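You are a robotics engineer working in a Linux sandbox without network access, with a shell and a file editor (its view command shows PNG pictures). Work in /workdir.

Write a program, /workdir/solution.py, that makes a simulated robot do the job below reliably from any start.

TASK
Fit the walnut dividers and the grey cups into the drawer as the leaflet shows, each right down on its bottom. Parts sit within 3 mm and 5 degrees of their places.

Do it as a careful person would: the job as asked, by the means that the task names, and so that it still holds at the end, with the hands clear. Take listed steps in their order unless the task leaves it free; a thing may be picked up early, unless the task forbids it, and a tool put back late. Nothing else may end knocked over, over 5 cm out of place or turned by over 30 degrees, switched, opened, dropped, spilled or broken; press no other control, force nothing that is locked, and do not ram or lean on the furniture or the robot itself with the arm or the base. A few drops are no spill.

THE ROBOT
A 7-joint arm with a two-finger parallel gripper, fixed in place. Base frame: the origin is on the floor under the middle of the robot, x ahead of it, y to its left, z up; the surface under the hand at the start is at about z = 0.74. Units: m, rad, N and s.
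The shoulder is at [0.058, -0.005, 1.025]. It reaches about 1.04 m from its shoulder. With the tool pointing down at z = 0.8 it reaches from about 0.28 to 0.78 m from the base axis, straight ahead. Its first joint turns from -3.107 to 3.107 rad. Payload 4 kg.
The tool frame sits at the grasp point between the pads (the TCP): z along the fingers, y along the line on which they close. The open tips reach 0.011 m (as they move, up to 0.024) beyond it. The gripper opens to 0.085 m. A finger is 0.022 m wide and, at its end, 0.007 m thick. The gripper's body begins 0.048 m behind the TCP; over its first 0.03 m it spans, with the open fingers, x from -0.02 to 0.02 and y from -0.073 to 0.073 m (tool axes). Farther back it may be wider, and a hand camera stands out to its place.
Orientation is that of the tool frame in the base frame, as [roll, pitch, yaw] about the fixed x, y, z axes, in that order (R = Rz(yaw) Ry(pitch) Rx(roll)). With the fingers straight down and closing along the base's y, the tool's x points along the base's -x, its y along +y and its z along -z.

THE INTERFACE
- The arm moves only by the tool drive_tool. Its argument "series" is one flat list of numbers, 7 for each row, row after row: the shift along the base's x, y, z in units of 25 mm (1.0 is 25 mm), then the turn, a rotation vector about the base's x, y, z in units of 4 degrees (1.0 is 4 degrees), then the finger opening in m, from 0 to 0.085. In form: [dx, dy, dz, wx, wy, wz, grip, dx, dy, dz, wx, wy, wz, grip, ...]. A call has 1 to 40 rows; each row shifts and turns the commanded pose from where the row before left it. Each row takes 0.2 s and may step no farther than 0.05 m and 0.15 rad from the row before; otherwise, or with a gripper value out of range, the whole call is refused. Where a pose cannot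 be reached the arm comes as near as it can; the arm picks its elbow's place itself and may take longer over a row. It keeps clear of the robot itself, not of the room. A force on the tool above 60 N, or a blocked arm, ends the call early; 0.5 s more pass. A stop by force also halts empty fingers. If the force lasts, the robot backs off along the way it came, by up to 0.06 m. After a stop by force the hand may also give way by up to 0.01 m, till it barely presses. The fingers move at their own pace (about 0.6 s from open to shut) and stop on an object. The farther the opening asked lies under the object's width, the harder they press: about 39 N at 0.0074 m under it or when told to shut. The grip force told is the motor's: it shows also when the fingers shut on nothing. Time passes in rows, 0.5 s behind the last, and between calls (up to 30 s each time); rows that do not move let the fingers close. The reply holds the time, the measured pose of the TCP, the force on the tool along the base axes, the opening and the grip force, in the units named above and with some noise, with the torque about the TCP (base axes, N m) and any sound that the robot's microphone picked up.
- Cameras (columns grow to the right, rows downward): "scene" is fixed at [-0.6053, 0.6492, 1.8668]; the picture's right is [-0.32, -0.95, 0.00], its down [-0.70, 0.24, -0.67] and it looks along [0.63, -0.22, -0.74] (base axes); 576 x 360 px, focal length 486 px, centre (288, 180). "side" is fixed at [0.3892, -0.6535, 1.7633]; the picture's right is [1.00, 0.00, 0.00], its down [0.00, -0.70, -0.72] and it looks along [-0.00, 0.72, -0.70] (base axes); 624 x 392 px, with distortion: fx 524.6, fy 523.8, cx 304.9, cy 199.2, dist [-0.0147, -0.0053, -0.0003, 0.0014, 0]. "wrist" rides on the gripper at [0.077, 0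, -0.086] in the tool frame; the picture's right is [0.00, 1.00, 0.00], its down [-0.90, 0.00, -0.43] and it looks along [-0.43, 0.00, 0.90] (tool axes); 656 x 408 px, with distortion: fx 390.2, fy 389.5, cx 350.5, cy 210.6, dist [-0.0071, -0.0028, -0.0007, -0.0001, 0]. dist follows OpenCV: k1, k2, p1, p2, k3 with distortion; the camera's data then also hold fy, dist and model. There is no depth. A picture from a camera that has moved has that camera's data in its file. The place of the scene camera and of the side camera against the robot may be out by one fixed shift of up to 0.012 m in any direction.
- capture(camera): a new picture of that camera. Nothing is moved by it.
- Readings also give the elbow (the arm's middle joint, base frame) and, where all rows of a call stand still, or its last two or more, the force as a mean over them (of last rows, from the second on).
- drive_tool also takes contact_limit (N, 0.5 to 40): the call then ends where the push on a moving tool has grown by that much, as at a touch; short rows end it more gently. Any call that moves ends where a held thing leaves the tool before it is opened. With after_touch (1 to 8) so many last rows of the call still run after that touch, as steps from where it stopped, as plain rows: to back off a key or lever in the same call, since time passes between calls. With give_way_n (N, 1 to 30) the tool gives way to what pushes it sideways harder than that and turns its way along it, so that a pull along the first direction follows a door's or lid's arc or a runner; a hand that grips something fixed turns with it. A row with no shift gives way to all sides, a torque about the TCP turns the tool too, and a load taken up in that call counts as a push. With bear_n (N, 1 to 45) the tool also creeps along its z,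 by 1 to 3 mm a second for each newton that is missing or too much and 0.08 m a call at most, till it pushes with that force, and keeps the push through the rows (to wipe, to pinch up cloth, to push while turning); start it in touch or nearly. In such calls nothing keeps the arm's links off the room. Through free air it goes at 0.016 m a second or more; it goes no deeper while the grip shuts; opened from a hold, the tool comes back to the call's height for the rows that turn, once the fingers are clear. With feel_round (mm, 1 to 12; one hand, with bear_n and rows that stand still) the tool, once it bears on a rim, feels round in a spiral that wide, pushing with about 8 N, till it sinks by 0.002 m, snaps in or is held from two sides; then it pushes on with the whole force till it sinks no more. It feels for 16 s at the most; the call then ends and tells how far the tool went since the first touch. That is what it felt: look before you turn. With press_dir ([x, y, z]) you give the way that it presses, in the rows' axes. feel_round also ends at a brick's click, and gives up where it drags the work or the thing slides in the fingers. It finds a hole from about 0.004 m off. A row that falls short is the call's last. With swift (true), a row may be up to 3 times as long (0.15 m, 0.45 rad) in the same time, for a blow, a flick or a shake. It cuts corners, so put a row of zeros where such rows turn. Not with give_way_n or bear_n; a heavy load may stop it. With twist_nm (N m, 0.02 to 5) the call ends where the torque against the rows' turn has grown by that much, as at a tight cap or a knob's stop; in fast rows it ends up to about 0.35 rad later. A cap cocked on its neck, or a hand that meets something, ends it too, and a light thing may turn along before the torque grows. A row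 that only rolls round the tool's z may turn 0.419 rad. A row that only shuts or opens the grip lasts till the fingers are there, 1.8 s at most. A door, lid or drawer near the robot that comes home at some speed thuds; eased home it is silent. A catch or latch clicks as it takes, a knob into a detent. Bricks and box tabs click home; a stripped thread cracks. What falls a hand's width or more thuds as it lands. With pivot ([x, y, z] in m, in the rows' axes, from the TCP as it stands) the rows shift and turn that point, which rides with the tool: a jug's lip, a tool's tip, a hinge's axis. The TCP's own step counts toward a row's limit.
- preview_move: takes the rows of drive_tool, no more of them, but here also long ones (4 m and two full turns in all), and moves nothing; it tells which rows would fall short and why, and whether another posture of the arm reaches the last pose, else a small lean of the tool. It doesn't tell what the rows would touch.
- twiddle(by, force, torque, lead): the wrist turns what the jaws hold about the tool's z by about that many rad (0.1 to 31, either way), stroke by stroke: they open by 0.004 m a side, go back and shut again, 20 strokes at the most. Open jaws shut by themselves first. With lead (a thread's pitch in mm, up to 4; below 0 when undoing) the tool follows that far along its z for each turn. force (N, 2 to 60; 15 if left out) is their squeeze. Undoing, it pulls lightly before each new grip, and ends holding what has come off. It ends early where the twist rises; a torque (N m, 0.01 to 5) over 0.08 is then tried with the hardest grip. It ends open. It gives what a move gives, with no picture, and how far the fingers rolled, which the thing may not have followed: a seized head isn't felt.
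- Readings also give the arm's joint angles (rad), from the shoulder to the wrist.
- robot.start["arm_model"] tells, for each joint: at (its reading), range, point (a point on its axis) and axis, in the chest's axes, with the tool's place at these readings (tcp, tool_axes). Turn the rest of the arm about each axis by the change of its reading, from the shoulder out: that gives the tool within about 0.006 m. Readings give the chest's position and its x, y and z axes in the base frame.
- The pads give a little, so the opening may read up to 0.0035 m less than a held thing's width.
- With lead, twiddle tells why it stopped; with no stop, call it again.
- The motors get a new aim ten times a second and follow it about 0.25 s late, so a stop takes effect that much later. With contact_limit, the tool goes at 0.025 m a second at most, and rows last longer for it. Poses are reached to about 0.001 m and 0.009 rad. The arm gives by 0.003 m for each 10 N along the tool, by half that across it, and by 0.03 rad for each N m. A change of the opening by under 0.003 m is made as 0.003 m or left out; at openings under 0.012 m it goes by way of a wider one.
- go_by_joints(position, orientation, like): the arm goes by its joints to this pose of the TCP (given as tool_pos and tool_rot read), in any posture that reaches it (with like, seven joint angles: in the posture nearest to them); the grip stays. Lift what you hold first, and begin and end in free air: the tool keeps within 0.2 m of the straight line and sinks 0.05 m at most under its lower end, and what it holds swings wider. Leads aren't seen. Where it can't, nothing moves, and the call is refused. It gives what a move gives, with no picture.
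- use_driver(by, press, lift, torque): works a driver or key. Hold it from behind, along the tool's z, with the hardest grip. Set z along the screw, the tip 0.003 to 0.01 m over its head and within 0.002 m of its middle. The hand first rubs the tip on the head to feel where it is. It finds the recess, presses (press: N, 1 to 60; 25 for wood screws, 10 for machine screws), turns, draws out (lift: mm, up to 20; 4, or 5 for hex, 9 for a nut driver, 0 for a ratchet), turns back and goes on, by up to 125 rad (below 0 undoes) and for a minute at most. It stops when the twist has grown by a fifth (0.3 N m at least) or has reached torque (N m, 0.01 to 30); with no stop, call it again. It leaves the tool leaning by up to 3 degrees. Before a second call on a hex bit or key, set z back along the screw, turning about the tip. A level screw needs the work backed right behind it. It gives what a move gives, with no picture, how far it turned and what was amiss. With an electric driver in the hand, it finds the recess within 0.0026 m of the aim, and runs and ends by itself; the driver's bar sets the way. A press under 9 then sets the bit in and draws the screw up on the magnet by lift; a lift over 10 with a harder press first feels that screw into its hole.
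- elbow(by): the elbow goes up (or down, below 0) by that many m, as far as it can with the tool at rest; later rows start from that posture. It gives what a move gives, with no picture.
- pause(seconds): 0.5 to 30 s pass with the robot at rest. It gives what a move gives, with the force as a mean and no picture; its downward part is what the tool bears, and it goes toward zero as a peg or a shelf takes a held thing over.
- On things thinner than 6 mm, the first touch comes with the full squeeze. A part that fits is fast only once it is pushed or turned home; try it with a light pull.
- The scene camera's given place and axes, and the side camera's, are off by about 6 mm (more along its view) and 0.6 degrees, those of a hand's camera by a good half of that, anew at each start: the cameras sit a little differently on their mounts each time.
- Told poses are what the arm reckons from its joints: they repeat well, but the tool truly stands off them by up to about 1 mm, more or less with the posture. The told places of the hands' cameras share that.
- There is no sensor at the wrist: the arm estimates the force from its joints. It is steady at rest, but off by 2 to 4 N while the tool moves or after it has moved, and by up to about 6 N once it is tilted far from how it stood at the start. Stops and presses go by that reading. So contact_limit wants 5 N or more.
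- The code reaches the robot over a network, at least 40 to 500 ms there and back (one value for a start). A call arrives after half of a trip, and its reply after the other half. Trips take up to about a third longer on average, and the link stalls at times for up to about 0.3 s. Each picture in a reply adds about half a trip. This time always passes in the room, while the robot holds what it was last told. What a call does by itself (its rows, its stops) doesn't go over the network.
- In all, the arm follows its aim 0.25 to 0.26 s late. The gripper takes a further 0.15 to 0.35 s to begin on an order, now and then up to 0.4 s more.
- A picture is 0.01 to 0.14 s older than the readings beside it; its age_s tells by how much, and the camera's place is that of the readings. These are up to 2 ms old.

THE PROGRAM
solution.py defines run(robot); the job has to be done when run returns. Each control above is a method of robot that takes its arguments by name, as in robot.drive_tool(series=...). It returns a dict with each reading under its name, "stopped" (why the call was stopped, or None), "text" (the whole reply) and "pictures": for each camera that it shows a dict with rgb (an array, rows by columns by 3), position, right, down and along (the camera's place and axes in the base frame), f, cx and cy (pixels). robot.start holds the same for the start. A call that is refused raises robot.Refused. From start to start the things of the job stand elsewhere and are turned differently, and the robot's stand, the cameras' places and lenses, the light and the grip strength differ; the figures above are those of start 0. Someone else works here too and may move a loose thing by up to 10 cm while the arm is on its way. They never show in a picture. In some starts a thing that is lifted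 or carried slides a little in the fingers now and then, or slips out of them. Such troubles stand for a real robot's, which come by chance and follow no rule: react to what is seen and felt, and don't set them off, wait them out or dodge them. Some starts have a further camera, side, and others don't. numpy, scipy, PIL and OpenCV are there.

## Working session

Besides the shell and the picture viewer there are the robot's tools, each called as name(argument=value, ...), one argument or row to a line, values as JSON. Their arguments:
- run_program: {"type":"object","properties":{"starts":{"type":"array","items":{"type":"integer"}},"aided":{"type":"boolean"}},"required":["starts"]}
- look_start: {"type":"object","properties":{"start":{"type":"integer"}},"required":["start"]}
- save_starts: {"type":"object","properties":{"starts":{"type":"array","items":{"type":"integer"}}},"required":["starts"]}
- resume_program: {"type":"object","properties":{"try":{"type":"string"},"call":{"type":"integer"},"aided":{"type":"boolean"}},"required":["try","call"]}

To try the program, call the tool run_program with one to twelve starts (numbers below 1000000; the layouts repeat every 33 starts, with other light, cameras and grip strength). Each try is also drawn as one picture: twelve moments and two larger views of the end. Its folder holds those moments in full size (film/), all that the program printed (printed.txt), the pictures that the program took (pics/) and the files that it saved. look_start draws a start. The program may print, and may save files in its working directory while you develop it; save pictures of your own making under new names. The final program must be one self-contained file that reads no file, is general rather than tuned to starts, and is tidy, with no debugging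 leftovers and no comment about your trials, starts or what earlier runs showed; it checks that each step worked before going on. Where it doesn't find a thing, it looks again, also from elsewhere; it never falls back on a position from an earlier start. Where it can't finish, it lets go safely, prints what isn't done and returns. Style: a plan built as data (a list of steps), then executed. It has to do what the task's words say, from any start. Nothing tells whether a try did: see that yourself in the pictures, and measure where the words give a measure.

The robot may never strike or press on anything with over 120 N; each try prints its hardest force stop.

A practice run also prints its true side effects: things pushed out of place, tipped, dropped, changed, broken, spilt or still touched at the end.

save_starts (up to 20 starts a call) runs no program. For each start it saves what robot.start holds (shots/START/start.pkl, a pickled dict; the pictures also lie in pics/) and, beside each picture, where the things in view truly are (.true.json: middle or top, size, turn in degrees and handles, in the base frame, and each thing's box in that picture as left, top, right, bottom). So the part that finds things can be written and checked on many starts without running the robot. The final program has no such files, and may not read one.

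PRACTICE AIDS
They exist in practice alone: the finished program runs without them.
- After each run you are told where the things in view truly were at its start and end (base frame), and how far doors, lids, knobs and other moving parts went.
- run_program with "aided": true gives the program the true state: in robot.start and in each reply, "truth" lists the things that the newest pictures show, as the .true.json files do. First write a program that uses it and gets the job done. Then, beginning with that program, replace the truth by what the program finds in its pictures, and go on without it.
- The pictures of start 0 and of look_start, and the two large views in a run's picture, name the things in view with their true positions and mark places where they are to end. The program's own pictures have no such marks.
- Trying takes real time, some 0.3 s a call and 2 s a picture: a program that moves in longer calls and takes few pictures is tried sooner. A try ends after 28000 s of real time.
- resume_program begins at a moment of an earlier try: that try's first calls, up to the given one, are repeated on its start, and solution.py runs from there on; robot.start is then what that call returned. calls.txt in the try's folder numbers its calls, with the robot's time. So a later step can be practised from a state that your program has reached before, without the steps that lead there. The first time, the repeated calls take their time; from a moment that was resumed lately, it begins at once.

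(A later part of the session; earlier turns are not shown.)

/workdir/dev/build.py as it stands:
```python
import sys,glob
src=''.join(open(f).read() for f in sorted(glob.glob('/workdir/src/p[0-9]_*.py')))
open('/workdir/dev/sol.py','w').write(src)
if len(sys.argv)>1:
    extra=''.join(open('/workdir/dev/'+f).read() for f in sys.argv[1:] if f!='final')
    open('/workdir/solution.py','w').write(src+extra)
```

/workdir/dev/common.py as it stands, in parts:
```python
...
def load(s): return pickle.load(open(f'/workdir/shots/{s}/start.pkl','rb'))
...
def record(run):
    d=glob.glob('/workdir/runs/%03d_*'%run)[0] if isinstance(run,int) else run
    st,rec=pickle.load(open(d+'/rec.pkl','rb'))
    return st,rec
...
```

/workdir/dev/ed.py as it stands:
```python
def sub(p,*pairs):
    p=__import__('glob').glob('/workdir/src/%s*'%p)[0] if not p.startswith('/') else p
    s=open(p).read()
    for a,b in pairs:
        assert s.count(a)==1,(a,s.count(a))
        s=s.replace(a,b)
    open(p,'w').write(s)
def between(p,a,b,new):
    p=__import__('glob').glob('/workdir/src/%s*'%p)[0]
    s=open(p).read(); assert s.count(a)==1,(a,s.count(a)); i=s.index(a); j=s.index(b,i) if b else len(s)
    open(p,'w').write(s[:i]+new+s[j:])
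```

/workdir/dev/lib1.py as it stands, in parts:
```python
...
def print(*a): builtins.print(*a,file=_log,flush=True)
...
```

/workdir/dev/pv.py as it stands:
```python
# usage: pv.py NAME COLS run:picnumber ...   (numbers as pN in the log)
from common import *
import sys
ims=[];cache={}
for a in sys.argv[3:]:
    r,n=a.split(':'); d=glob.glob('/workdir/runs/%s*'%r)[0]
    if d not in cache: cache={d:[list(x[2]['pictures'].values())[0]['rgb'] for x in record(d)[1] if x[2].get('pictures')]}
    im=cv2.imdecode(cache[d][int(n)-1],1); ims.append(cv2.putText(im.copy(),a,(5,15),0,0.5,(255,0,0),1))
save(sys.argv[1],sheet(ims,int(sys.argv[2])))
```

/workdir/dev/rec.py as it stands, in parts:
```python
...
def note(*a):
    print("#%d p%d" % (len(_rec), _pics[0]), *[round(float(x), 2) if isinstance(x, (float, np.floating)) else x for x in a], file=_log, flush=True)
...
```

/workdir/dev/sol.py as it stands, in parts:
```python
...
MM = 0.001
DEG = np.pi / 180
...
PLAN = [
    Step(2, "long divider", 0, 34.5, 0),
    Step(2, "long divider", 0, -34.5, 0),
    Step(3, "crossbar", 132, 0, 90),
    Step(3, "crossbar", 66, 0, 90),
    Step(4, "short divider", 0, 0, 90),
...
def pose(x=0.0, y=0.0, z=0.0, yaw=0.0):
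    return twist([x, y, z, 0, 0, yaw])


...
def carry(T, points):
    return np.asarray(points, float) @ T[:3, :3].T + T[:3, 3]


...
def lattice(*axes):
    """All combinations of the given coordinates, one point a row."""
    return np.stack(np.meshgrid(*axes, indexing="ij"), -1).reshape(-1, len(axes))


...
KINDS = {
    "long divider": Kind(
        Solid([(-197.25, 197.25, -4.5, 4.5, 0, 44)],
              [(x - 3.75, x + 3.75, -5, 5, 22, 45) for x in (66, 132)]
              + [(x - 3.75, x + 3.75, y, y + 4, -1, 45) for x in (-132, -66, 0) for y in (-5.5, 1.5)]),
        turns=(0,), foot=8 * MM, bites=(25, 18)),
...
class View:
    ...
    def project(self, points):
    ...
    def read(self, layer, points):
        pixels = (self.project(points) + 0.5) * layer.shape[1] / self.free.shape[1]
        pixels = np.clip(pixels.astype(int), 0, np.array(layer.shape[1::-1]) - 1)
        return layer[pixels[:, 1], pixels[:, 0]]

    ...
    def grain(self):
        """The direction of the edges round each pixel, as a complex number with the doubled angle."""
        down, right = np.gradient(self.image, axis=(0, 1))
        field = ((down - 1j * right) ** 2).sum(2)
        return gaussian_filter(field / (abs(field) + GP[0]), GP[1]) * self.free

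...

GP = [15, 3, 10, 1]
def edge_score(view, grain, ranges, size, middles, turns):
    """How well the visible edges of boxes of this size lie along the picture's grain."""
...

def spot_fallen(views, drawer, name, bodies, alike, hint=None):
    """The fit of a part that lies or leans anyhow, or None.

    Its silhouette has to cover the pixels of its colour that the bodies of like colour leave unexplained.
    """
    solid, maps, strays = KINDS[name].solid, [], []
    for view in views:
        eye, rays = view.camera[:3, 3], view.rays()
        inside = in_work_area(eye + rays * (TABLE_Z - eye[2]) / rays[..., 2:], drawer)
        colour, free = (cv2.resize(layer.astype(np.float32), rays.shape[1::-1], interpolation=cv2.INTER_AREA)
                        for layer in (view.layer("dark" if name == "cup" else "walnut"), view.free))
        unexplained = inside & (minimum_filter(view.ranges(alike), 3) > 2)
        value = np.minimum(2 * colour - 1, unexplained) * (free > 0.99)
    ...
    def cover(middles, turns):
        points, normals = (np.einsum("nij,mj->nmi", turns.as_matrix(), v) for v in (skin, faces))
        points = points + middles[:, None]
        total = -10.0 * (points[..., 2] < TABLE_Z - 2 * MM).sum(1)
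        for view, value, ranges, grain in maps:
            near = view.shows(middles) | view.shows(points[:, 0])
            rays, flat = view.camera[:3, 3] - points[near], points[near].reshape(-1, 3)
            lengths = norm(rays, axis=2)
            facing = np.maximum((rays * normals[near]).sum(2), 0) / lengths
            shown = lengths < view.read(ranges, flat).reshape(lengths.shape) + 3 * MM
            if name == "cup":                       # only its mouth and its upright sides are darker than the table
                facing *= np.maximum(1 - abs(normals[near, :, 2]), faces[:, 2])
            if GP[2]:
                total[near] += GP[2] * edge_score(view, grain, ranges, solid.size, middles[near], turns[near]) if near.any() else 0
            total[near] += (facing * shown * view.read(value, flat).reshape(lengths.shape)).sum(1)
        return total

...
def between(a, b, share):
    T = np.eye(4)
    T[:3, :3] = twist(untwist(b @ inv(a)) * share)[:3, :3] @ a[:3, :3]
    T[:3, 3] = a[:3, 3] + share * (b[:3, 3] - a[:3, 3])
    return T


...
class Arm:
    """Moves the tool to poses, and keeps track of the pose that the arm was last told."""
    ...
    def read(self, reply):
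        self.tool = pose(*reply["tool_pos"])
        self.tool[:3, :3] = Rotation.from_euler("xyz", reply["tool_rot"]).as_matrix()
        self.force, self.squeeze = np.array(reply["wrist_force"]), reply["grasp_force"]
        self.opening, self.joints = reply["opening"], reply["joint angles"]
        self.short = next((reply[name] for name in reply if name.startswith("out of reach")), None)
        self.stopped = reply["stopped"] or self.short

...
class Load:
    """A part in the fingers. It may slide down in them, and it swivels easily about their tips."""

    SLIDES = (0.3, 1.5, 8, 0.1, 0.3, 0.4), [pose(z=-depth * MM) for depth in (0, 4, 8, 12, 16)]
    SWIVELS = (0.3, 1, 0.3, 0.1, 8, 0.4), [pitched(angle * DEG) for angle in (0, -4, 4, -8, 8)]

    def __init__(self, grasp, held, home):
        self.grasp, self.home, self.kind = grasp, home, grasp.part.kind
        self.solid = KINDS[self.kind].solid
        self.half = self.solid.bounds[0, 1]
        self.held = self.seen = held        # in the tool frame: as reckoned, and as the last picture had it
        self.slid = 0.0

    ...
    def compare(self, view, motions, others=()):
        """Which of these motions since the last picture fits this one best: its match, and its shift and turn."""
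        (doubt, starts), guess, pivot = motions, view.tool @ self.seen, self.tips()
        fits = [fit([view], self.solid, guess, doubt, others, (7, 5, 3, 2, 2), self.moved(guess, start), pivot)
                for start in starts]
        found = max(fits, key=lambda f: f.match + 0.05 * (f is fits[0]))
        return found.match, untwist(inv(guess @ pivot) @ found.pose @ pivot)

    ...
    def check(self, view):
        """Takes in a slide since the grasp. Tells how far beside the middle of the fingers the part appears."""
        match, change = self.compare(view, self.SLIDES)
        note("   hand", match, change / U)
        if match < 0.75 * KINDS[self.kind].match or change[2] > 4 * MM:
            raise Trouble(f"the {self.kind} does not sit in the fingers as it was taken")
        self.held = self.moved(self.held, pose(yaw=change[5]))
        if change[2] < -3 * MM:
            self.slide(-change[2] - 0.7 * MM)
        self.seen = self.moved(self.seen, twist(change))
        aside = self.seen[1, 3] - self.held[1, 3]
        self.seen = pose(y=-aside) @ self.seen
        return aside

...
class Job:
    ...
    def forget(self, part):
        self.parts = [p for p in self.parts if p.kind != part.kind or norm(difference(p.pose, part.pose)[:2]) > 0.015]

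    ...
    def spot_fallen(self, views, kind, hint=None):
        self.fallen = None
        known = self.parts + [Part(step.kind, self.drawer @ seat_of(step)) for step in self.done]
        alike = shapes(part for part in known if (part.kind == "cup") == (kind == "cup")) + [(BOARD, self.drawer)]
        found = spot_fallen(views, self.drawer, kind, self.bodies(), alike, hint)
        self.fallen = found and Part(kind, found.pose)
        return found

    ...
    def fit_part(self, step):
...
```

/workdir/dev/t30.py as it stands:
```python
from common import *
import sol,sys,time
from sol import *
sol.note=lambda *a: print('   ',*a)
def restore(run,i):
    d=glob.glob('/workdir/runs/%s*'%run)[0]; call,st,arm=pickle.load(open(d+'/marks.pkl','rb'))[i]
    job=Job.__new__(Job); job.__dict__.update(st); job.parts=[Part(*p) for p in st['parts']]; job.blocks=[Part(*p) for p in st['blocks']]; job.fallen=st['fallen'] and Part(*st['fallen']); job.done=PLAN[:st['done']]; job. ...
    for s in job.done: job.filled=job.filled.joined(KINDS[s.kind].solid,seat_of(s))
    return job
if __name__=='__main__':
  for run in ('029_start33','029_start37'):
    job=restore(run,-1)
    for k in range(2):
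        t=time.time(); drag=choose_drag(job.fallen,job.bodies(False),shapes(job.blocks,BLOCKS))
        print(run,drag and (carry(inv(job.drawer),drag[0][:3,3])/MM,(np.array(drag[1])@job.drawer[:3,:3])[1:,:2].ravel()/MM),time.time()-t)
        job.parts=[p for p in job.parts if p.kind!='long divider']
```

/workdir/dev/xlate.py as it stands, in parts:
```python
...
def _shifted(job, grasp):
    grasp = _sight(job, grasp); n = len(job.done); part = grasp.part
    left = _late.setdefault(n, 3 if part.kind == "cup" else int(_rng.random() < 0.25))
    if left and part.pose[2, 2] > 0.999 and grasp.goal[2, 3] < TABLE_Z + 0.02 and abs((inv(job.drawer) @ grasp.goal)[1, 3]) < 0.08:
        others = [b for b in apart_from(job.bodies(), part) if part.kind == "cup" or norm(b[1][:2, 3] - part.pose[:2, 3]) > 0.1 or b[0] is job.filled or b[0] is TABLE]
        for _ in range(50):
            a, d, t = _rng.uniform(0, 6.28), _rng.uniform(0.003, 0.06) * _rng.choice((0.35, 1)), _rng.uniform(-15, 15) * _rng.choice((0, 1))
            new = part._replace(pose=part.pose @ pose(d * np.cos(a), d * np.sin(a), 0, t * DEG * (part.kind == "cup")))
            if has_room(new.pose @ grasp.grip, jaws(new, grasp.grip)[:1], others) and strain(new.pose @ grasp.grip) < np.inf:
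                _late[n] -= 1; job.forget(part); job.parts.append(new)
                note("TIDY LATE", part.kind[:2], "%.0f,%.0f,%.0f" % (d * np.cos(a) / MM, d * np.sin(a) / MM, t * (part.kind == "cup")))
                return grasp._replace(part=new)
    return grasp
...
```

```bash
cd /workdir/dev; python3 - <<'E'
from ed import sub,between
sub('p2',('gaussian_filter(field / (abs(field) + GP[0]), GP[1])','gaussian_filter(field / (abs(field) + 15), 3)'))
between('p2','GP = [15, 3, 10, 1]','def spot_fallen(views','''def edge_score(view, grain, ranges, size, middles, axes):
    """For each of many boxes of one size, how well its visible edges lie along the picture's grain."""
    signs = np.repeat([edge for edge in lattice(*[(-1, 0, 1)] * 3) if abs(edge).sum() == 2], 6, 0)
    wire = (signs / 2 + (signs == 0) * np.tile(np.linspace(-0.4, 0.4, 6), 12)[:, None]) * size
    points, ahead = ((middles[:, None] + np.einsum("nij,mj->nmi", axes, v)).reshape(-1, 3)
                     for v in (wire, wire + MM * (signs == 0)))
    eye = view.camera[:3, 3]
    shown = (np.einsum("ni,nij->nj", eye - middles, axes)[:, None] * signs > size / 2).any(2).ravel()
    shown &= norm(points - eye, axis=1) < view.read(ranges, points) + 3 * MM
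    angles = np.angle((view.project(ahead) - view.project(points)) @ (1, 1j))
    return (shown * (view.read(grain, points) * np.exp(-2j * angles)).real).reshape(-1, len(signs)).sum(1)


''')
sub('p2',('''    Its silhouette has to cover the pixels of its colour that the bodies of like colour leave unexplained.
''','''    Its silhouette has to cover the pixels of its colour that the bodies of like colour leave unexplained,
    and its edges have to lie along those of the pictures.
'''),
('''        points, normals = (np.einsum("nij,mj->nmi", turns.as_matrix(), v) for v in (skin, faces))
''','''        axes = turns.as_matrix()
        points, normals = (np.einsum("nij,mj->nmi", axes, v) for v in (skin, faces))
'''),
('''faces[:, 2])
            if GP[2]:
                total[near] += GP[2] * edge_score(view, grain, ranges, solid.size, middles[near], turns[near]) if near.any() else 0
            total[near] += (facing * shown * view.read(value, flat).reshape(lengths.shape)).sum(1)
''','''faces[:, 2]) / 3
            total[near] += (facing * shown * view.read(value, flat).reshape(lengths.shape)).sum(1)
            total[near] += edge_score(view, grain, ranges, solid.size, middles[near], axes[near])
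'''))
E
python3 build.py; grep -n "GP" sol.py; rm falls/*_c_0[0-2]* falls/*_c_03[0-5]*; export OMP_NUM_THREADS=1 OPENBLAS_NUM_THREADS=1; time python3 t61.py 'cu_*'; cat xdrop.py
```

```text
   cu_c_060 033_start36:295 true 90: match 0.34 err 699 tilt 14 
   cu_c_087 033_start38:685 true 180: match 0.63 err 1 tilt 90 WRONG+ACCEPTED
None : 59 of 61 time 5.7


# ---- practice: let parts fall, to have fallen parts to work on
class Dropper:
    def __init__(s, job): s.job, s.real, s.row, s.n = job, job.arm.robot, None, 0
    def __getattr__(s, n): return getattr(s.real, n)
    def drive_tool(s, series, **k):
        job = s.job
        if job.load is None or s.row is None or not job.load.grasp.goal[2, 2] > 0.99 or k: return s.real.drive_tool(series=series, **k)
        rows = np.array(series).reshape(-1, 7)
        if s.n >= 8: s.row = min(s.row, s.n + len(rows) - 3)
        for i in range(len(rows)):
            s.n += 1
            if s.n >= s.row: rows[i, 6] = width_of(job.load.kind, job.load.grasp.grip) + 0.008
            if s.n >= s.row + 3: rows = rows[:i + 1]; break
        rep = s.real.drive_tool(series=rows.ravel().tolist(), **k)
        if s.n >= s.row:
            note("DROPPED", job.load.kind, s.row); s.row = None
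            job.load = None; rep = {**rep, "stopped": "practice drop"}
        return rep

class Enough(Exception): pass
_stock = Job.take_stock; _stocks = [0]
def _marked(job, kind):
    _stocks[0] += 1
    if _stocks[0] > 5: raise Enough
    _stock(job, kind); mark(job)
Job.take_stock = _marked

def _run(robot):
    job = Job(robot); job.calibrate(); job.survey(); job.arm.robot = dropper = Dropper(job)
    rng = np.random.default_rng(int(abs(job.drawer[:2, 3]).sum() * 1e7) % 99991)
    chosen = [rng.integers(0, 2), rng.integers(2, 4), rng.integers(4, 7), rng.integers(7, 10), rng.integers(10, 13)]
    lost = 0; moves = list(rng.permutation([n for n in range(13) if n not in chosen])[:3])
    for n, step in enumerate(PLAN):
        if n in chosen: dropper.row, dropper.n = int(rng.integers(6, 9) if rng.random() < 0.55 else rng.integers(9, 22)), 0
        elif n in moves:
            a = rng.uniform(0, 6.28); d = rng.uniform(0.01, 0.1); shift = pose(d * np.cos(a), d * np.sin(a)); turn = pose(yaw=rng.uniform(-0.2, 0.2))
            if n == moves[0]: job.drawer = shift @ job.drawer @ turn
            else: job.parts = [p._replace(pose=shift @ p.pose @ (turn if p.kind == "cup" else np.eye(4))) if p.kind == step.kind else p for p in job.parts]
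            note("TIDY MOVED", "drawer" if n == moves[0] else step.kind, round(d * 1000))
        mark(job); _stocks[0] = 0
        try: job.fit_part(step)
        except (Trouble, Enough) as t:
            note("GAVE UP", step.kind); job.withdraw(); job.fallen = None; lost += 1
            if n < 2 or lost > 1: break
            job.done.append(step)
    with suppress(Trouble): job.tidy()
    job.withdraw()
real	3m0.182s
user	5m34.583s
sys	0m15.333s
```

```bash
cd /workdir/dev; sed -n 300,328p ../runs/042_start29/log.txt | cut -c1-210
```

```text
#510 p133    drawer 0.72 [ 0.09 -0.36  0.04  0.    0.    0.03] ends [88.6  88.76] TRUE squar d=[-4.8 -0.2 18.3] tilt 1/0 z [100. 159.]
#512 p133    settle [ 0.02 -0.03 63.72  0.17 -0.05 -0.24]
#513 p133   push 68.0 [0. 0.] True [ 0.52  0.47 51.12  0.17 -0.05 -0.24] [0.9 1.4 4.7]
#514 p134    follow 0.45 -0.58 0.43 0.04
#514 p134    drawer 0.75 [ 0.14 -0.35 -0.04  0.01  0.02  0.07] ends [59.3  59.92] TRUE squar d=[-5.1 -0.  18.4] tilt 1/1 z [ 71. 130.]
#515 p134   push 52.5 [0. 0.] True [ 0.38  0.52 35.55  0.16 -0.64  0.21] [0.6 0.7 1.5]
#516 p135    follow 0.44 0.19 0.43 0.0
#516 p135    drawer 0.76 [-0.54  0.28  0.12 -0.    0.03 -0.01] ends [43.83 44.28] TRUE squar d=[-4.6 -0.7 19. ] tilt 1/0 z [ 55. 114.]
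#517 p135   !! drive_tool stopped in row 3: the force on the tool changed by as much as was asked []
#517 p135   sink [0. 0.] False [ 0.93 -0.26 31.14  0.16 -0.48  0.22] [2.3 1.8 2.1]
#521 p135   !! drive_tool stopped in row 12: the force on the tool changed by as much as was asked []
#521 p135   PRESS 0 True 41.92 [-1.  -1.   3.4] TRUE notch d=[-33.2  -0.5   0.4] tilt 0/0 z [ 9. 53.]
#524 p135   !! drive_tool stopped in row 13: the force on the tool changed by as much as was asked []
#524 p135   PRESS 0 True 41.82 [-2.5 -1.7  2.6] TRUE notch d=[-33.2  -0.5   0.4] tilt 0/0 z [ 9. 53.]
#527 p135   !! drive_tool stopped in row 13: the force on the tool changed by as much as was asked []
#527 p135   PRESS 0.5 True 43.02 [-3.2  0.   6.9] TRUE notch d=[-33.2  -0.5   0.4] tilt 0/0 z [ 9. 53.]
#530 p135   !! drive_tool stopped in row 12: the force on the tool changed by as much as was asked []
#530 p135   PRESS -0.5 True 41.72 [-1.9 -0.7  2.9] TRUE notch d=[-33.2  -0.5   0.4] tilt 0/0 z [ 9. 53.]
#533 p135   !! drive_tool stopped in row 13: the force on the tool changed by as much as was asked []
#533 p135   PRESS 0 True 41.62 [-0.7 -1.9  3.7] TRUE notch d=[-33.2  -0.5   0.4] tilt 0/0 z [ 9. 53.]
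#536 p135   !! drive_tool stopped in row 14: the force on the tool changed by as much as was asked []
#536 p135   PRESS 0.8 True 42.02 [-1.8 -0.4  4.9] TRUE notch d=[-33.2  -0.5   0.4] tilt 0/0 z [ 9. 53.]
#539 p135   !! drive_tool stopped in row 13: the force on the tool changed by as much as was asked []
#539 p135   PRESS -0.8 True 43.02 [-0.6 -1.1  7. ] TRUE notch d=[-33.2  -0.5   0.4] tilt 0/0 z [ 9. 53.]
#542 p135   !! drive_tool stopped in row 13: the force on the tool changed by as much as was asked []
#542 p135   PRESS 0 True 42.02 [-0.7 -0.9  5.9] TRUE notch d=[-33.2  -0.5   0.4] tilt 0/0 z [ 9. 53.]
#543 p135 TROUBLE the cup is not right down in its place
#549 p136 drawer 0.88 [  515.09   204.48   739.97    -1.74    -1.42 -1569.91]
#569 p145 survey 0 4 []
```

```bash
cd /workdir/dev; sed -n 292,300p ../runs/042_start29/log.txt | cut -c1-210; python3 pv.py up2 3 042_start29:133 042_start29:134 042_start29:135 042_start29:129 042_start29:130 042_start29:131; grep -h "hand " ../runs/04[12]*/log.txt | wc -l
```

```text
#474 p121 TROUBLE the fingers met something beside the cup
#480 p122 drawer 0.9 [  515.98   204.54   739.94     0.77    -2.97 -1570.8 ]
#500 p131     spot cup 0.68 [-463.21  112.5 ]
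#500 p131 survey 1 4 [('cu', -463, 113)]
#504 p132 PICK cup tilt 36.25 roll 32.07 seen 0.62 409 [ 0.85  1.21 -0.03 -0.03  0.06 -1.25] TRUE squar d=[-0.7  0.4  8.8] tilt 0/0 z [ 0. 58.]
#504 p132 TIDY LATE cu 4,-6,-9
#507 p132 shut 57.3 [-0.02  0.18  0.91  0.04 -0.05  0.25] [-0.9 -1.5  3.3] 17.7
#510 p133    hand 0.44 [-0.88 -0.22 -9.87  0.   -0.24 -0.72]
#510 p133    drawer 0.72 [ 0.09 -0.36  0.04  0.    0.    0.03] ends [88.6  88.76] TRUE squar d=[-4.8 -0.2 18.3] tilt 1/0 z [100. 159.]
227
```

View /workdir/v/up2.png

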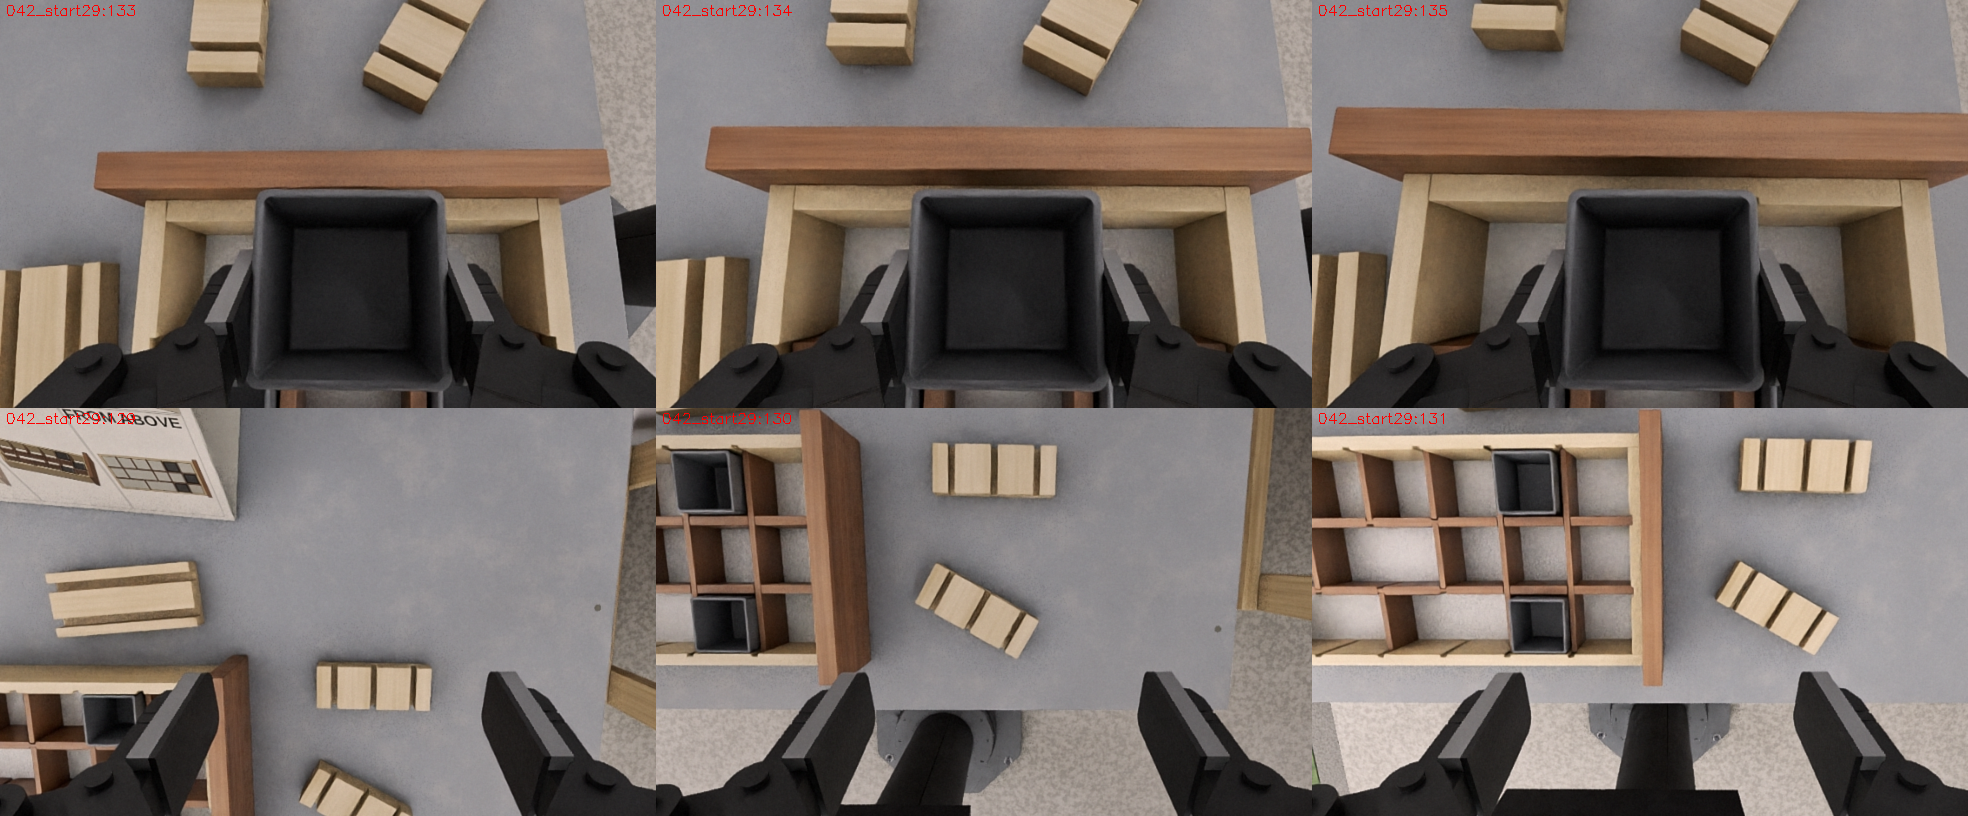

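```bash
cd /workdir/dev; cat > t62.py <<'E'
# replays the steps of recorded runs, and tries a sideways shift in each check of the part in hand
from t30 import *
import re
sol.note=lambda *a:None; sol.true_part=lambda *a:''
class Off(Exception): pass
class Replay:
    class Refused(Exception): pass
    def __init__(s,rec,i): s.rec,s.i=rec,i
    def __getattr__(s,n):
        def call(**k):
            if s.i>=len(s.rec) or s.rec[s.i][0]!=n: raise Off
            rep=dict(s.rec[s.i][2]); s.i+=1; s.last=rep
            if rep.get('pictures'): rep['pictures']={c:{**p,'rgb':cv2.imdecode(p['rgb'],1)} for c,p in rep['pictures'].items()}
            return rep
        return call
SH=(8,1.5,0.5,0.1,0.3,0.4),[pose(x*MM) for x in (0,-4,4,-8,8,-12,12)]
_check=Load.check; _sight=Job.sight
def check(self,view):
    m,c=self.compare(view,self.SLIDES); r,s=self.compare(view,SH); tr=R.last.get('truth'); d=''
    if tr:
        T=view.tool@self.held; mid=carry(T,self.solid.middle); t=min(tr,key=lambda t:norm(mid-t['centre'])); d=((carry(inv(T),t['centre'])-self.solid.middle)/MM).round(1)
    print(run,R.i,self.kind[:2],'slide %.2f z %.1f x %.1f | shift %.2f x %.1f |'%(m,c[2]/MM,c[0]/MM,r,s[0]/MM),d,flush=True)
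    return _check(self,view)
def sight(job,grasp):
    g=_sight(job,grasp)
    if R.i in late:
        x,y,t=late[R.i]; new=g.part._replace(pose=g.part.pose@pose(x*MM,y*MM,0,t*DEG)); job.forget(g.part); job.parts.append(new); return g._replace(part=new)
    return g
Load.check=check; Job.sight=sight
for d in sorted(sum((glob.glob('/workdir/runs/%s*'%a) for a in sys.argv[2:]),[])):
    run=d.split('/')[-1]; M=pickle.load(open(d+'/marks.pkl','rb')); st,rec=record(d)
    late={int(l.split()[0][1:]):eval(l.split()[-1]) for l in open(d+'/log.txt') if 'TIDY LATE' in l}
    for i,m in enumerate(M):
        job=restore(run,i); step=PLAN[len(job.done)]
        if step.kind[:2] not in sys.argv[1]: continue
        R=Replay(rec,m[0]); job.robot=R; job.arm=Arm.__new__(Arm); job.arm.__dict__.update(m[2]); job.arm.robot=R; job.load=job.doubted=None; job.first_blocks=[]
        try: job.fit_part(step)
        except (Off,Trouble): pass
E
export OMP_NUM_THREADS=1 OPENBLAS_NUM_THREADS=1; (timeout 560 python3 t62.py cu 042_start29 042_start4 042_start7 042_start13 042_start19 042_start15 > a.out 2>&1 &  timeout 560 python3 t62.py cu 041 > b.out 2>&1; wait); cat a.out; cut -c5- b.out
```

```text
042_start13 792 cu slide 0.61 z -0.8 x -1.5 | shift 0.60 x -1.7 | [-0.  -0.1  0.8]
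042_start13 812 cu slide 0.55 z 0.1 x 1.4 | shift 0.57 x 1.7 | [ 2.8 -0.   2.3]
042_start15 448 cu slide 0.63 z -0.4 x -0.3 | shift 0.62 x -0.3 | [0.9 0.4 1.6]
042_start15 470 cu slide 0.21 z -9.4 x 1.2 | shift 0.39 x 10.0 | [10.3 -1.7  1.5]
042_start15 649 cu slide 0.60 z -0.8 x 0.2 | shift 0.60 x 0.2 | [ 0.5 -0.2  0.8]
042_start19 449 cu slide 0.22 z -0.1 x 0.1 | shift 0.41 x -8.9 | [-7.1  0.8 -5.9]
042_start19 511 cu slide 0.22 z 0.2 x -0.2 | shift 0.46 x -15.3 | [-15.3  -0.1   1.2]
042_start19 555 cu slide 0.49 z -0.3 x -1.2 | shift 0.50 x -1.5 | [-0.7  0.5  1.1]
042_start19 575 cu slide 0.21 z 0.0 x -0.1 | shift 0.50 x -5.2 | [-4.9 -0.3  1. ]
042_start19 593 cu slide 0.16 z -10.9 x 0.5 | shift 0.45 x 12.3 | [12.5  0.5  1.2]
042_start19 799 cu slide 0.16 z -3.0 x 0.1 | shift 0.54 x 11.6 | [10.8 -0.8  1.3]
042_start29 358 cu slide 0.47 z 0.8 x -1.5 | shift 0.53 x -1.8 | [-2.   0.5  1.2]
042_start29 406 cu slide 0.61 z 0.3 x -1.3 | shift 0.61 x -1.4 | [-1.5 -0.4  1.6]
042_start29 426 cu slide 0.32 z -7.8 x 0.3 | shift 0.33 x 3.7 | [18.2  2.3  1.7]
042_start4 632 cu slide 0.60 z -0.1 x -2.1 | shift 0.64 x -2.4 | [-1.9  0.2  1. ]
042_start4 743 cu slide 0.61 z 0.8 x -0.3 | shift 0.60 x -0.4 | [0.5 0.3 1.9]
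042_start7 468 cu slide 0.48 z -0.0 x -0.3 | shift 0.48 x -0.4 | [ 1.7 -0.2  0.9]
042_start7 633 cu slide 0.54 z -0.7 x 0.3 | shift 0.54 x 0.4 | [-0.8 -0.6  0.8]
042_start7 655 cu slide 0.37 z -4.8 x 2.2 | shift 0.55 x 6.4 | [ 7.1 -1.  -0.5]
start335 245 cu slide 0.53 z 0.2 x -0.2 | shift 0.52 x -0.3 | 
start335 265 cu slide 0.53 z 0.5 x -0.5 | shift 0.52 x -0.6 | 
start335 285 cu slide 0.50 z 0.4 x -0.4 | shift 0.50 x -0.5 | 
start347 256 cu slide 0.52 z 0.0 x -0.3 | shift 0.52 x -0.3 | 
start347 276 cu slide 0.54 z 0.9 x -0.1 | shift 0.55 x -0.2 | 
start347 296 cu slide 0.55 z 0.2 x 0.1 | shift 0.56 x 0.1 | 
start432 257 cu slide 0.63 z 0.9 x -0.1 | shift 0.65 x -0.2 | 
start432 277 cu slide 0.62 z 0.5 x -0.7 | shift 0.61 x -0.8 | 
start432 297 cu slide 0.67 z -0.5 x -0.2 | shift 0.68 x -0.2 | 
start435 250 cu slide 0.60 z 0.1 x -0.7 | shift 0.59 x -0.8 | 
start435 270 cu slide 0.63 z -0.1 x -1.2 | shift 0.63 x -1.4 | 
start435 290 cu slide 0.62 z -0.6 x -0.3 | shift 0.62 x -0.3 | 
start438 247 cu slide 0.62 z 0.1 x -0.5 | shift 0.63 x -0.6 | 
start438 267 cu slide 0.57 z 1.1 x -0.4 | shift 0.55 x -0.6 | 
start438 287 cu slide 0.55 z 0.5 x -0.1 | shift 0.54 x -0.3 | 
start441 245 cu slide 0.60 z -0.9 x 0.8 | shift 0.60 x 1.0 | 
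start441 265 cu slide 0.51 z 0.7 x -0.1 | shift 0.51 x -0.1 | 
start441 285 cu slide 0.57 z -0.6 x -0.3 | shift 0.57 x -0.3 | 
start444 250 cu slide 0.57 z 0.4 x -0.2 | shift 0.53 x -0.1 | 
start444 270 cu slide 0.52 z -0.0 x -0.9 | shift 0.52 x -0.9 | 
start444 290 cu slide 0.60 z -0.4 x 0.0 | shift 0.60 x 0.0 | 
start447 283 cu slide 0.54 z -0.4 x 0.6 | shift 0.54 x 0.7 | 
start447 303 cu slide 0.50 z 0.5 x -0.5 | shift 0.50 x -0.7 | 
start447 323 cu slide 0.47 z 0.6 x -0.3 | shift 0.46 x -0.3 | 
start450 250 cu slide 0.58 z 0.3 x -0.7 | shift 0.61 x -0.8 | 
start450 272 cu slide 0.55 z -0.4 x 1.0 | shift 0.55 x 1.1 | 
start450 292 cu slide 0.59 z -0.2 x -0.5 | shift 0.60 x -0.5 | 
start453 288 cu slide 0.45 z 1.0 x -0.2 | shift 0.46 x -0.2 | 
start453 309 cu slide 0.47 z -0.3 x -0.3 | shift 0.47 x -0.4 | 
start453 330 cu slide 0.52 z -0.4 x -0.5 | shift 0.52 x -0.5 | 
```

```bash
cd /workdir/dev; export OMP_NUM_THREADS=1 OPENBLAS_NUM_THREADS=1; (python3 t62.py lo,cr,sh 041 042 > a.out 2>&1 &  python3 t62.py lo,cr,sh,cu 039 038 > b.out 2>&1; wait); wc -l a.out b.out; awk '$3!="" && ($12-$5>0.05 || $7<-3)' a.out b.out
```

```text
Still running in the background as job /tmp/bash_jobs.1000/ad0d7b999806 (pid 9214).
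```

```bash
cat /tmp/bash_jobs.1000/ad0d7b999806/stdout | cut -c1-150; cd /workdir/dev; grep -c Traceback a.out b.out
```

```text
  166 a.out
  305 b.out
  471 total
041_start335 45 lo slide 0.82 z -3.1 x -0.1 | shift 0.83 x -0.6 | 
041_start441 65 lo slide 0.97 z -3.1 x 0.5 | shift 0.95 x 0.4 | 
041_start453 99 cr slide 0.92 z -3.1 x 0.0 | shift 0.88 x -0.2 | 
041_start453 197 sh slide 0.79 z 0.0 x -0.3 | shift 0.85 x -0.4 | 
042_start13 71 lo slide 0.61 z -1.6 x -0.3 | shift 0.89 x -4.2 | [-3.9 -0.3 -0.3]
042_start13 402 sh slide 0.98 z -5.5 x 0.3 | shift 0.93 x -1.2 | [-0.2  0.2 -4.8]
042_start13 556 sh slide 0.96 z -6.5 x -0.2 | shift 0.70 x 1.6 | [ 0.1 -0.  -6.4]
042_start15 229 sh slide 0.65 z -6.5 x -0.0 | shift 0.66 x 8.2 | [ 9.4  0.  -5.8]
042_start15 341 sh slide 0.96 z -5.3 x -0.0 | shift 0.64 x 1.7 | [ 0.7  0.3 -6.5]
042_start19 223 sh slide 0.73 z -18.4 x 0.3 | shift 0.71 x 4.6 | [ 6.6  0.4 -1.4]
042_start19 312 sh slide 0.89 z -5.1 x -0.5 | shift 0.76 x 0.9 | [-0.8  0.1 -4.2]
042_start19 332 sh slide 0.58 z -12.5 x 0.0 | shift 0.96 x 14.7 | [14.7  0.4  1. ]
042_start29 47 lo slide 0.88 z -1.5 x -1.6 | shift 0.95 x -2.0 | [-2.5 -0.5  0.1]
042_start29 185 sh slide 0.41 z -0.8 x -0.1 | shift 1.00 x -4.6 | [-4.8  0.6 -0.3]
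042_start4 258 cr slide 0.84 z -3.1 x -0.0 | shift 0.87 x 1.1 | [ 0.2 -0.3 -0. ]
042_start4 278 sh slide 0.43 z -5.9 x 0.0 | shift 0.55 x -11.0 | [-39.5  -0.6   0.6]
042_start4 340 sh slide 0.66 z -6.9 x 0.1 | shift 1.00 x 8.6 | [ 8.7 -0.6  0.7]
042_start4 493 sh slide 0.95 z -0.4 x -0.3 | shift 1.00 x -0.4 | [-0.5 -0.3 -0.8]
042_start7 208 sh slide 1.00 z -6.9 x -0.2 | shift 0.90 x 2.0 | [ 0.2 -0.2 -6.7]
038_start157 233 sh slide 0.87 z -6.1 x -0.5 | shift 0.73 x -4.9 | 
038_start158 45 lo slide 0.87 z -0.9 x -0.2 | shift 0.92 x -0.2 | 
038_start159 274 cu slide 0.56 z -5.5 x 0.2 | shift 0.41 x 0.3 | 
038_start161 237 sh slide 0.89 z -6.3 x -0.1 | shift 0.69 x -4.1 | 
038_start162 159 sh slide 0.88 z -0.1 x -0.2 | shift 0.93 x -0.4 | 
038_start163 47 lo slide 0.95 z -14.1 x -0.8 | shift 0.50 x 1.1 | 
038_start163 461 cu slide 0.54 z -4.2 x -0.7 | shift 0.58 x 2.2 | 
038_start164 298 cu slide 0.35 z -0.7 x -0.9 | shift 0.53 x -3.0 | 
038_start165 225 sh slide 1.00 z -5.4 x -0.4 | shift 0.80 x 1.4 | 
038_start166 356 cu slide 0.69 z -4.0 x -0.6 | shift 0.56 x -1.8 | 
038_start167 68 lo slide 0.91 z -6.1 x -0.1 | shift 0.74 x 0.2 | 
038_start167 112 cr slide 1.00 z -6.0 x -0.0 | shift 0.76 x -0.4 | 
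038_start167 251 sh slide 0.81 z -5.8 x 0.1 | shift 0.84 x 4.9 | 
039_start201 240 sh slide 0.94 z -0.1 x -0.4 | shift 0.99 x -0.5 | 
039_start207 67 lo slide 0.87 z -7.8 x -0.1 | shift 0.68 x -0.1 | 
039_start207 207 sh slide 0.94 z -1.1 x -0.3 | shift 1.00 x 0.0 | 
039_start207 227 sh slide 0.98 z -5.7 x -0.2 | shift 0.80 x 1.5 | 
039_start207 299 cu slide 0.60 z -3.2 x -0.2 | shift 0.59 x -0.0 | 
039_start207 319 cu slide 0.61 z -6.9 x -0.9 | shift 0.43 x 2.8 | 
039_start213 134 sh slide 0.92 z -9.4 x -0.3 | shift 0.69 x 0.0 | 
039_start219 91 cr slide 0.98 z -5.5 x -0.0 | shift 0.82 x -0.2 | 
039_start219 133 sh slide 1.00 z -7.6 x 0.1 | shift 0.66 x -3.0 | 
039_start219 209 sh slide 0.88 z -5.7 x -0.3 | shift 0.66 x 1.5 | 
039_start219 249 cu slide 0.64 z -6.3 x -0.7 | shift 0.49 x 0.9 | 
039_start228 51 lo slide 0.82 z -5.1 x 0.2 | shift 0.60 x 0.2 | 
039_start228 227 sh slide 0.92 z -3.8 x -0.2 | shift 0.82 x 0.9 | 
039_start230 302 cu slide 0.29 z 0.3 x -0.7 | shift 0.53 x -3.4 | 
a.out:0
b.out:0
```

```bash
cd /workdir/dev; grep -A14 -B4 "^#298 .* hand" ../runs/038_start164/log.txt | cut -c1-170; echo; grep -A12 -B4 "^#302 .* hand" ../runs/039_start230/log.txt | cut -c1-170
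```

```text
#289 p63   PRESS 0 False -1.2 [ 1.5 -0.3  5.7] 
#290 p63 MARK 12 call 290 t 536.5
#292 p64 PICK cup tilt 26.36 roll 44.94 seen 0.57 386 [ 3.84 -0.08 -0.19  0.06 -0.01 -0.15] 
#295 p64 shut 57.3 [ 0.66 -0.32  1.3   0.23 -0.01  0.03] [ 0.5 -2.2  0.5] 17.3
#298 p65    hand 0.35 [-0.88 -0.25 -0.73 -0.14  0.6  -0.16]
#298 p65    drawer 0.68 [-0.16  0.36 -0.06  0.01 -0.03 -0.13] ends [99.33 99.45] 
#300 p65    settle [ 0.04 -0.36 63.75 -0.01 -0.1  -0.  ]
#301 p65   push 68.0 [0. 0.] True [-0.01  0.17 55.05 -0.01 -0.1  -0.  ] [0.  1.8 3.8]
#302 p66    follow 0.48 2.03 0.43 -0.46
#302 p66    drawer 0.75 [-0.05  0.08 -0.14  0.02 -0.06  0.14] ends [64.56 62.64] 
#303 p66   push 52.5 [0. 0.] True [ 0.08  0.07 40.27 -0.03  1.82 -0.15] [2.1 1.4 5.1]
#304 p67    follow 0.56 -2.12 0.5 -0.0
#304 p67    drawer 0.79 [ 0.23 -0.18 -0.08  0.01  0.02 -0.07] ends [48.57 48.86] 
#305 p67   sink [0. 0.] True [ 1.34  0.06 12.82 -0.04 -0.43  0.04] [ 3.9 -0.3  3.7]
#309 p67   !! drive_tool stopped in row 21: the force on the tool changed by as much as was asked []
#309 p67   PRESS 0 True 0.76 [-0.1 -0.2  4. ] 
#313 p67 real 899.64 cpu 42.48

#293 p64   PRESS 0 True 1.41 [-0.1  1.4  1.9] 
#294 p64 MARK 11 call 294 t 554.3
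#296 p65 PICK cup tilt 13.82 roll -38.17 seen 0.53 351 [ 1.67  0.91 -0.14 -0.13  0.01 -1.85] 
#299 p65 shut 56.8 [ 0.55  0.12  0.37  0.06  0.2  -0.08] [-1.1 -0.1 -1.1] 17.4
#302 p66    hand 0.29 [-0.71  0.5   0.26  0.01  0.24 -0.07]
#302 p66 TROUBLE the cup does not sit in the fingers as it was taken
#305 p67    settle 0.37 [-1.21  0.26 -1.66  0.51  0.43  0.06]
#308 p67   !! drive_tool stopped in row 16: the force on the tool changed by as much as was asked []
#308 p67 put down 0 -0.1 0.0 [-2.1  0.5 -0.5]
#312 p68 PICK cup tilt 14.0 roll -40.06 seen 0.56 383 [-3.26  0.14 -0.8  -0.03 -0.07 -0.15] 
#315 p68 shut 57.2 [-0.36 -0.23 -0.11 -0.23 -0.09  0.29] [-2.1  0.3 -0.5] 17.5
#318 p69    hand 0.55 [-0.73  0.08 -1.26  0.02 -0.08  0.07]
#318 p69    drawer 0.88 [-0.   -0.1   0.28  0.1   0.01 -0.05] ends [97.71 97.58] 
#320 p69    settle [-0.46 -0.5  63.96 -0.15  0.12  0.03]
#321 p69   push 68.0 [0. 0.] True [-0.02 -0.51 54.86 -0.15  0.12  0.03] [-0.1  1.   1.1]
#322 p70    follow 0.51 -1.43 0.49 0.71
#322 p70    drawer 0.89 [ 0.06 -0.28 -0.21 -0.03 -0.01  0.04] ends [62.71 64.01] 
```

```bash
cd /workdir/dev; python3 - <<'E'
from ed import sub,between
sub('p4',('''    SWIVELS = (''','''    SHIFTS = (8, 1.5, 0.5, 0.1, 0.3, 0.4), [pose(along * MM) for along in (0, -4, 4, -8, 8, -12, 12)]
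    SWIVELS = ('''),
('''        """Takes in a slide since the grasp. Tells how far beside the middle of the fingers the part appears."""
        match, change = self.compare(view, self.SLIDES)
        note("   hand", match, change / U)
        if match < 0.75 * KINDS[self.kind].match or change[2] > 4 * MM:
''','''        """Takes in a slide or a grasp off centre. Tells how far beside the middle of the fingers the part appears."""
        (match, change), (rival, shift) = (self.compare(view, m) for m in (self.SLIDES, self.SHIFTS))
        along = shift[0] * (rival > match + 0.1)
        if along:
            self.held, self.seen, self.home = (T @ pose(along) for T in (self.held, self.seen, self.home))
            match, change = self.compare(view, self.SLIDES)
        note("   hand", match, change / U, "SHIFT %.1f" % (along / MM) if along else "")
        if match < 0.75 * KINDS[self.kind].match or change[2] > 4 * MM or abs(along) > 6 * MM:
'''))
sub('/workdir/dev/xlate.py',('''            new = part._replace''','''            if _rng.random() < 0.6: a, d, t = _rng.choice((0, np.pi)) + _rng.uniform(-0.3, 0.3), _rng.uniform(0.002, 0.009), t / 3
            new = part._replace'''),('_rng.random() < 0.25','_rng.random() < 0.45'))
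E
python3 build.py rec.py xlate.py; cat ds.py
```

```text
# one line for each loss in the runs
import sys,glob,re
for d in sorted(glob.glob('/workdir/runs/%s*'%sys.argv[1])):
    print('==',d.split('/')[-1]); line=None; m=-1; last=None
    for l in open(d+'/log.txt'):
        l=re.sub(r'np.float64|array|[()\[\],]',' ',l); w=l.split(); t=w[2:]
        if not t: continue
        add=None
        if t[0]=='MARK': m+=1
        elif t[0]=='DROPPED' or 'left the tool' in l and t[0]=='!!':
            if line: print('  ',line)
            line=''; add='%s m%d %s'%(w[0],m,'drop '+t[1] if t[0]=='DROPPED' else 'SLIP')
        elif t[0]=='fallen': last=[round(float(x)) for x in t[-6:-3]]
        elif t[0]=='LOCATED':
            i=[k for k,x in enumerate(t) if x.startswith('d=')]
            e=max(abs(float(x)) for x in t[i[0]+1:i[0]+4]) if i else -1
            add='L%s(%s e%.0f %s)'%(t[t.index('TRUE')-1] if i else t[-1],','.join(map(str,last)),e,t[i[0]+5] if i else '')
        elif t[0]=='RIGHT': add='none' if t[2]=='None' else 'w%.0f:%.0f/%.0f%s'%(float(t[3]),*[__import__('math').degrees(__import__('math').acos(min(1,-float(x)))) for x in (t[6],t[9])],'F' if float(t[12])>80 else '')
        elif t[0]=='DRAG': add='nodrag' if t[1] in('None','False') else 'drag(%s)'%','.join(x.split('.')[0] for x in t[4:])
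        elif t[:2]==['put','down']: add='p%s=%.0f'%(t[2],float(t[3]))
        elif t[0]=='TROUBLE' and 'practice' not in l and 'left the tool' not in l: add='[%s %s]'%(w[0],' '.join(t[1:])[:60])
        elif t[0] in('GAVE','CRASH','TIDY'): add=' '.join(t)[:200]
        elif t[0]=='!!' and 'as was asked' not in l and 'heard' not in l: add='!!'+' '.join(t[2:])[:50]
        if add: line=(line or '')+' '+add
    if line: print('  ',line[:int(sys.argv[2]) if len(sys.argv)>2 else 600])
```

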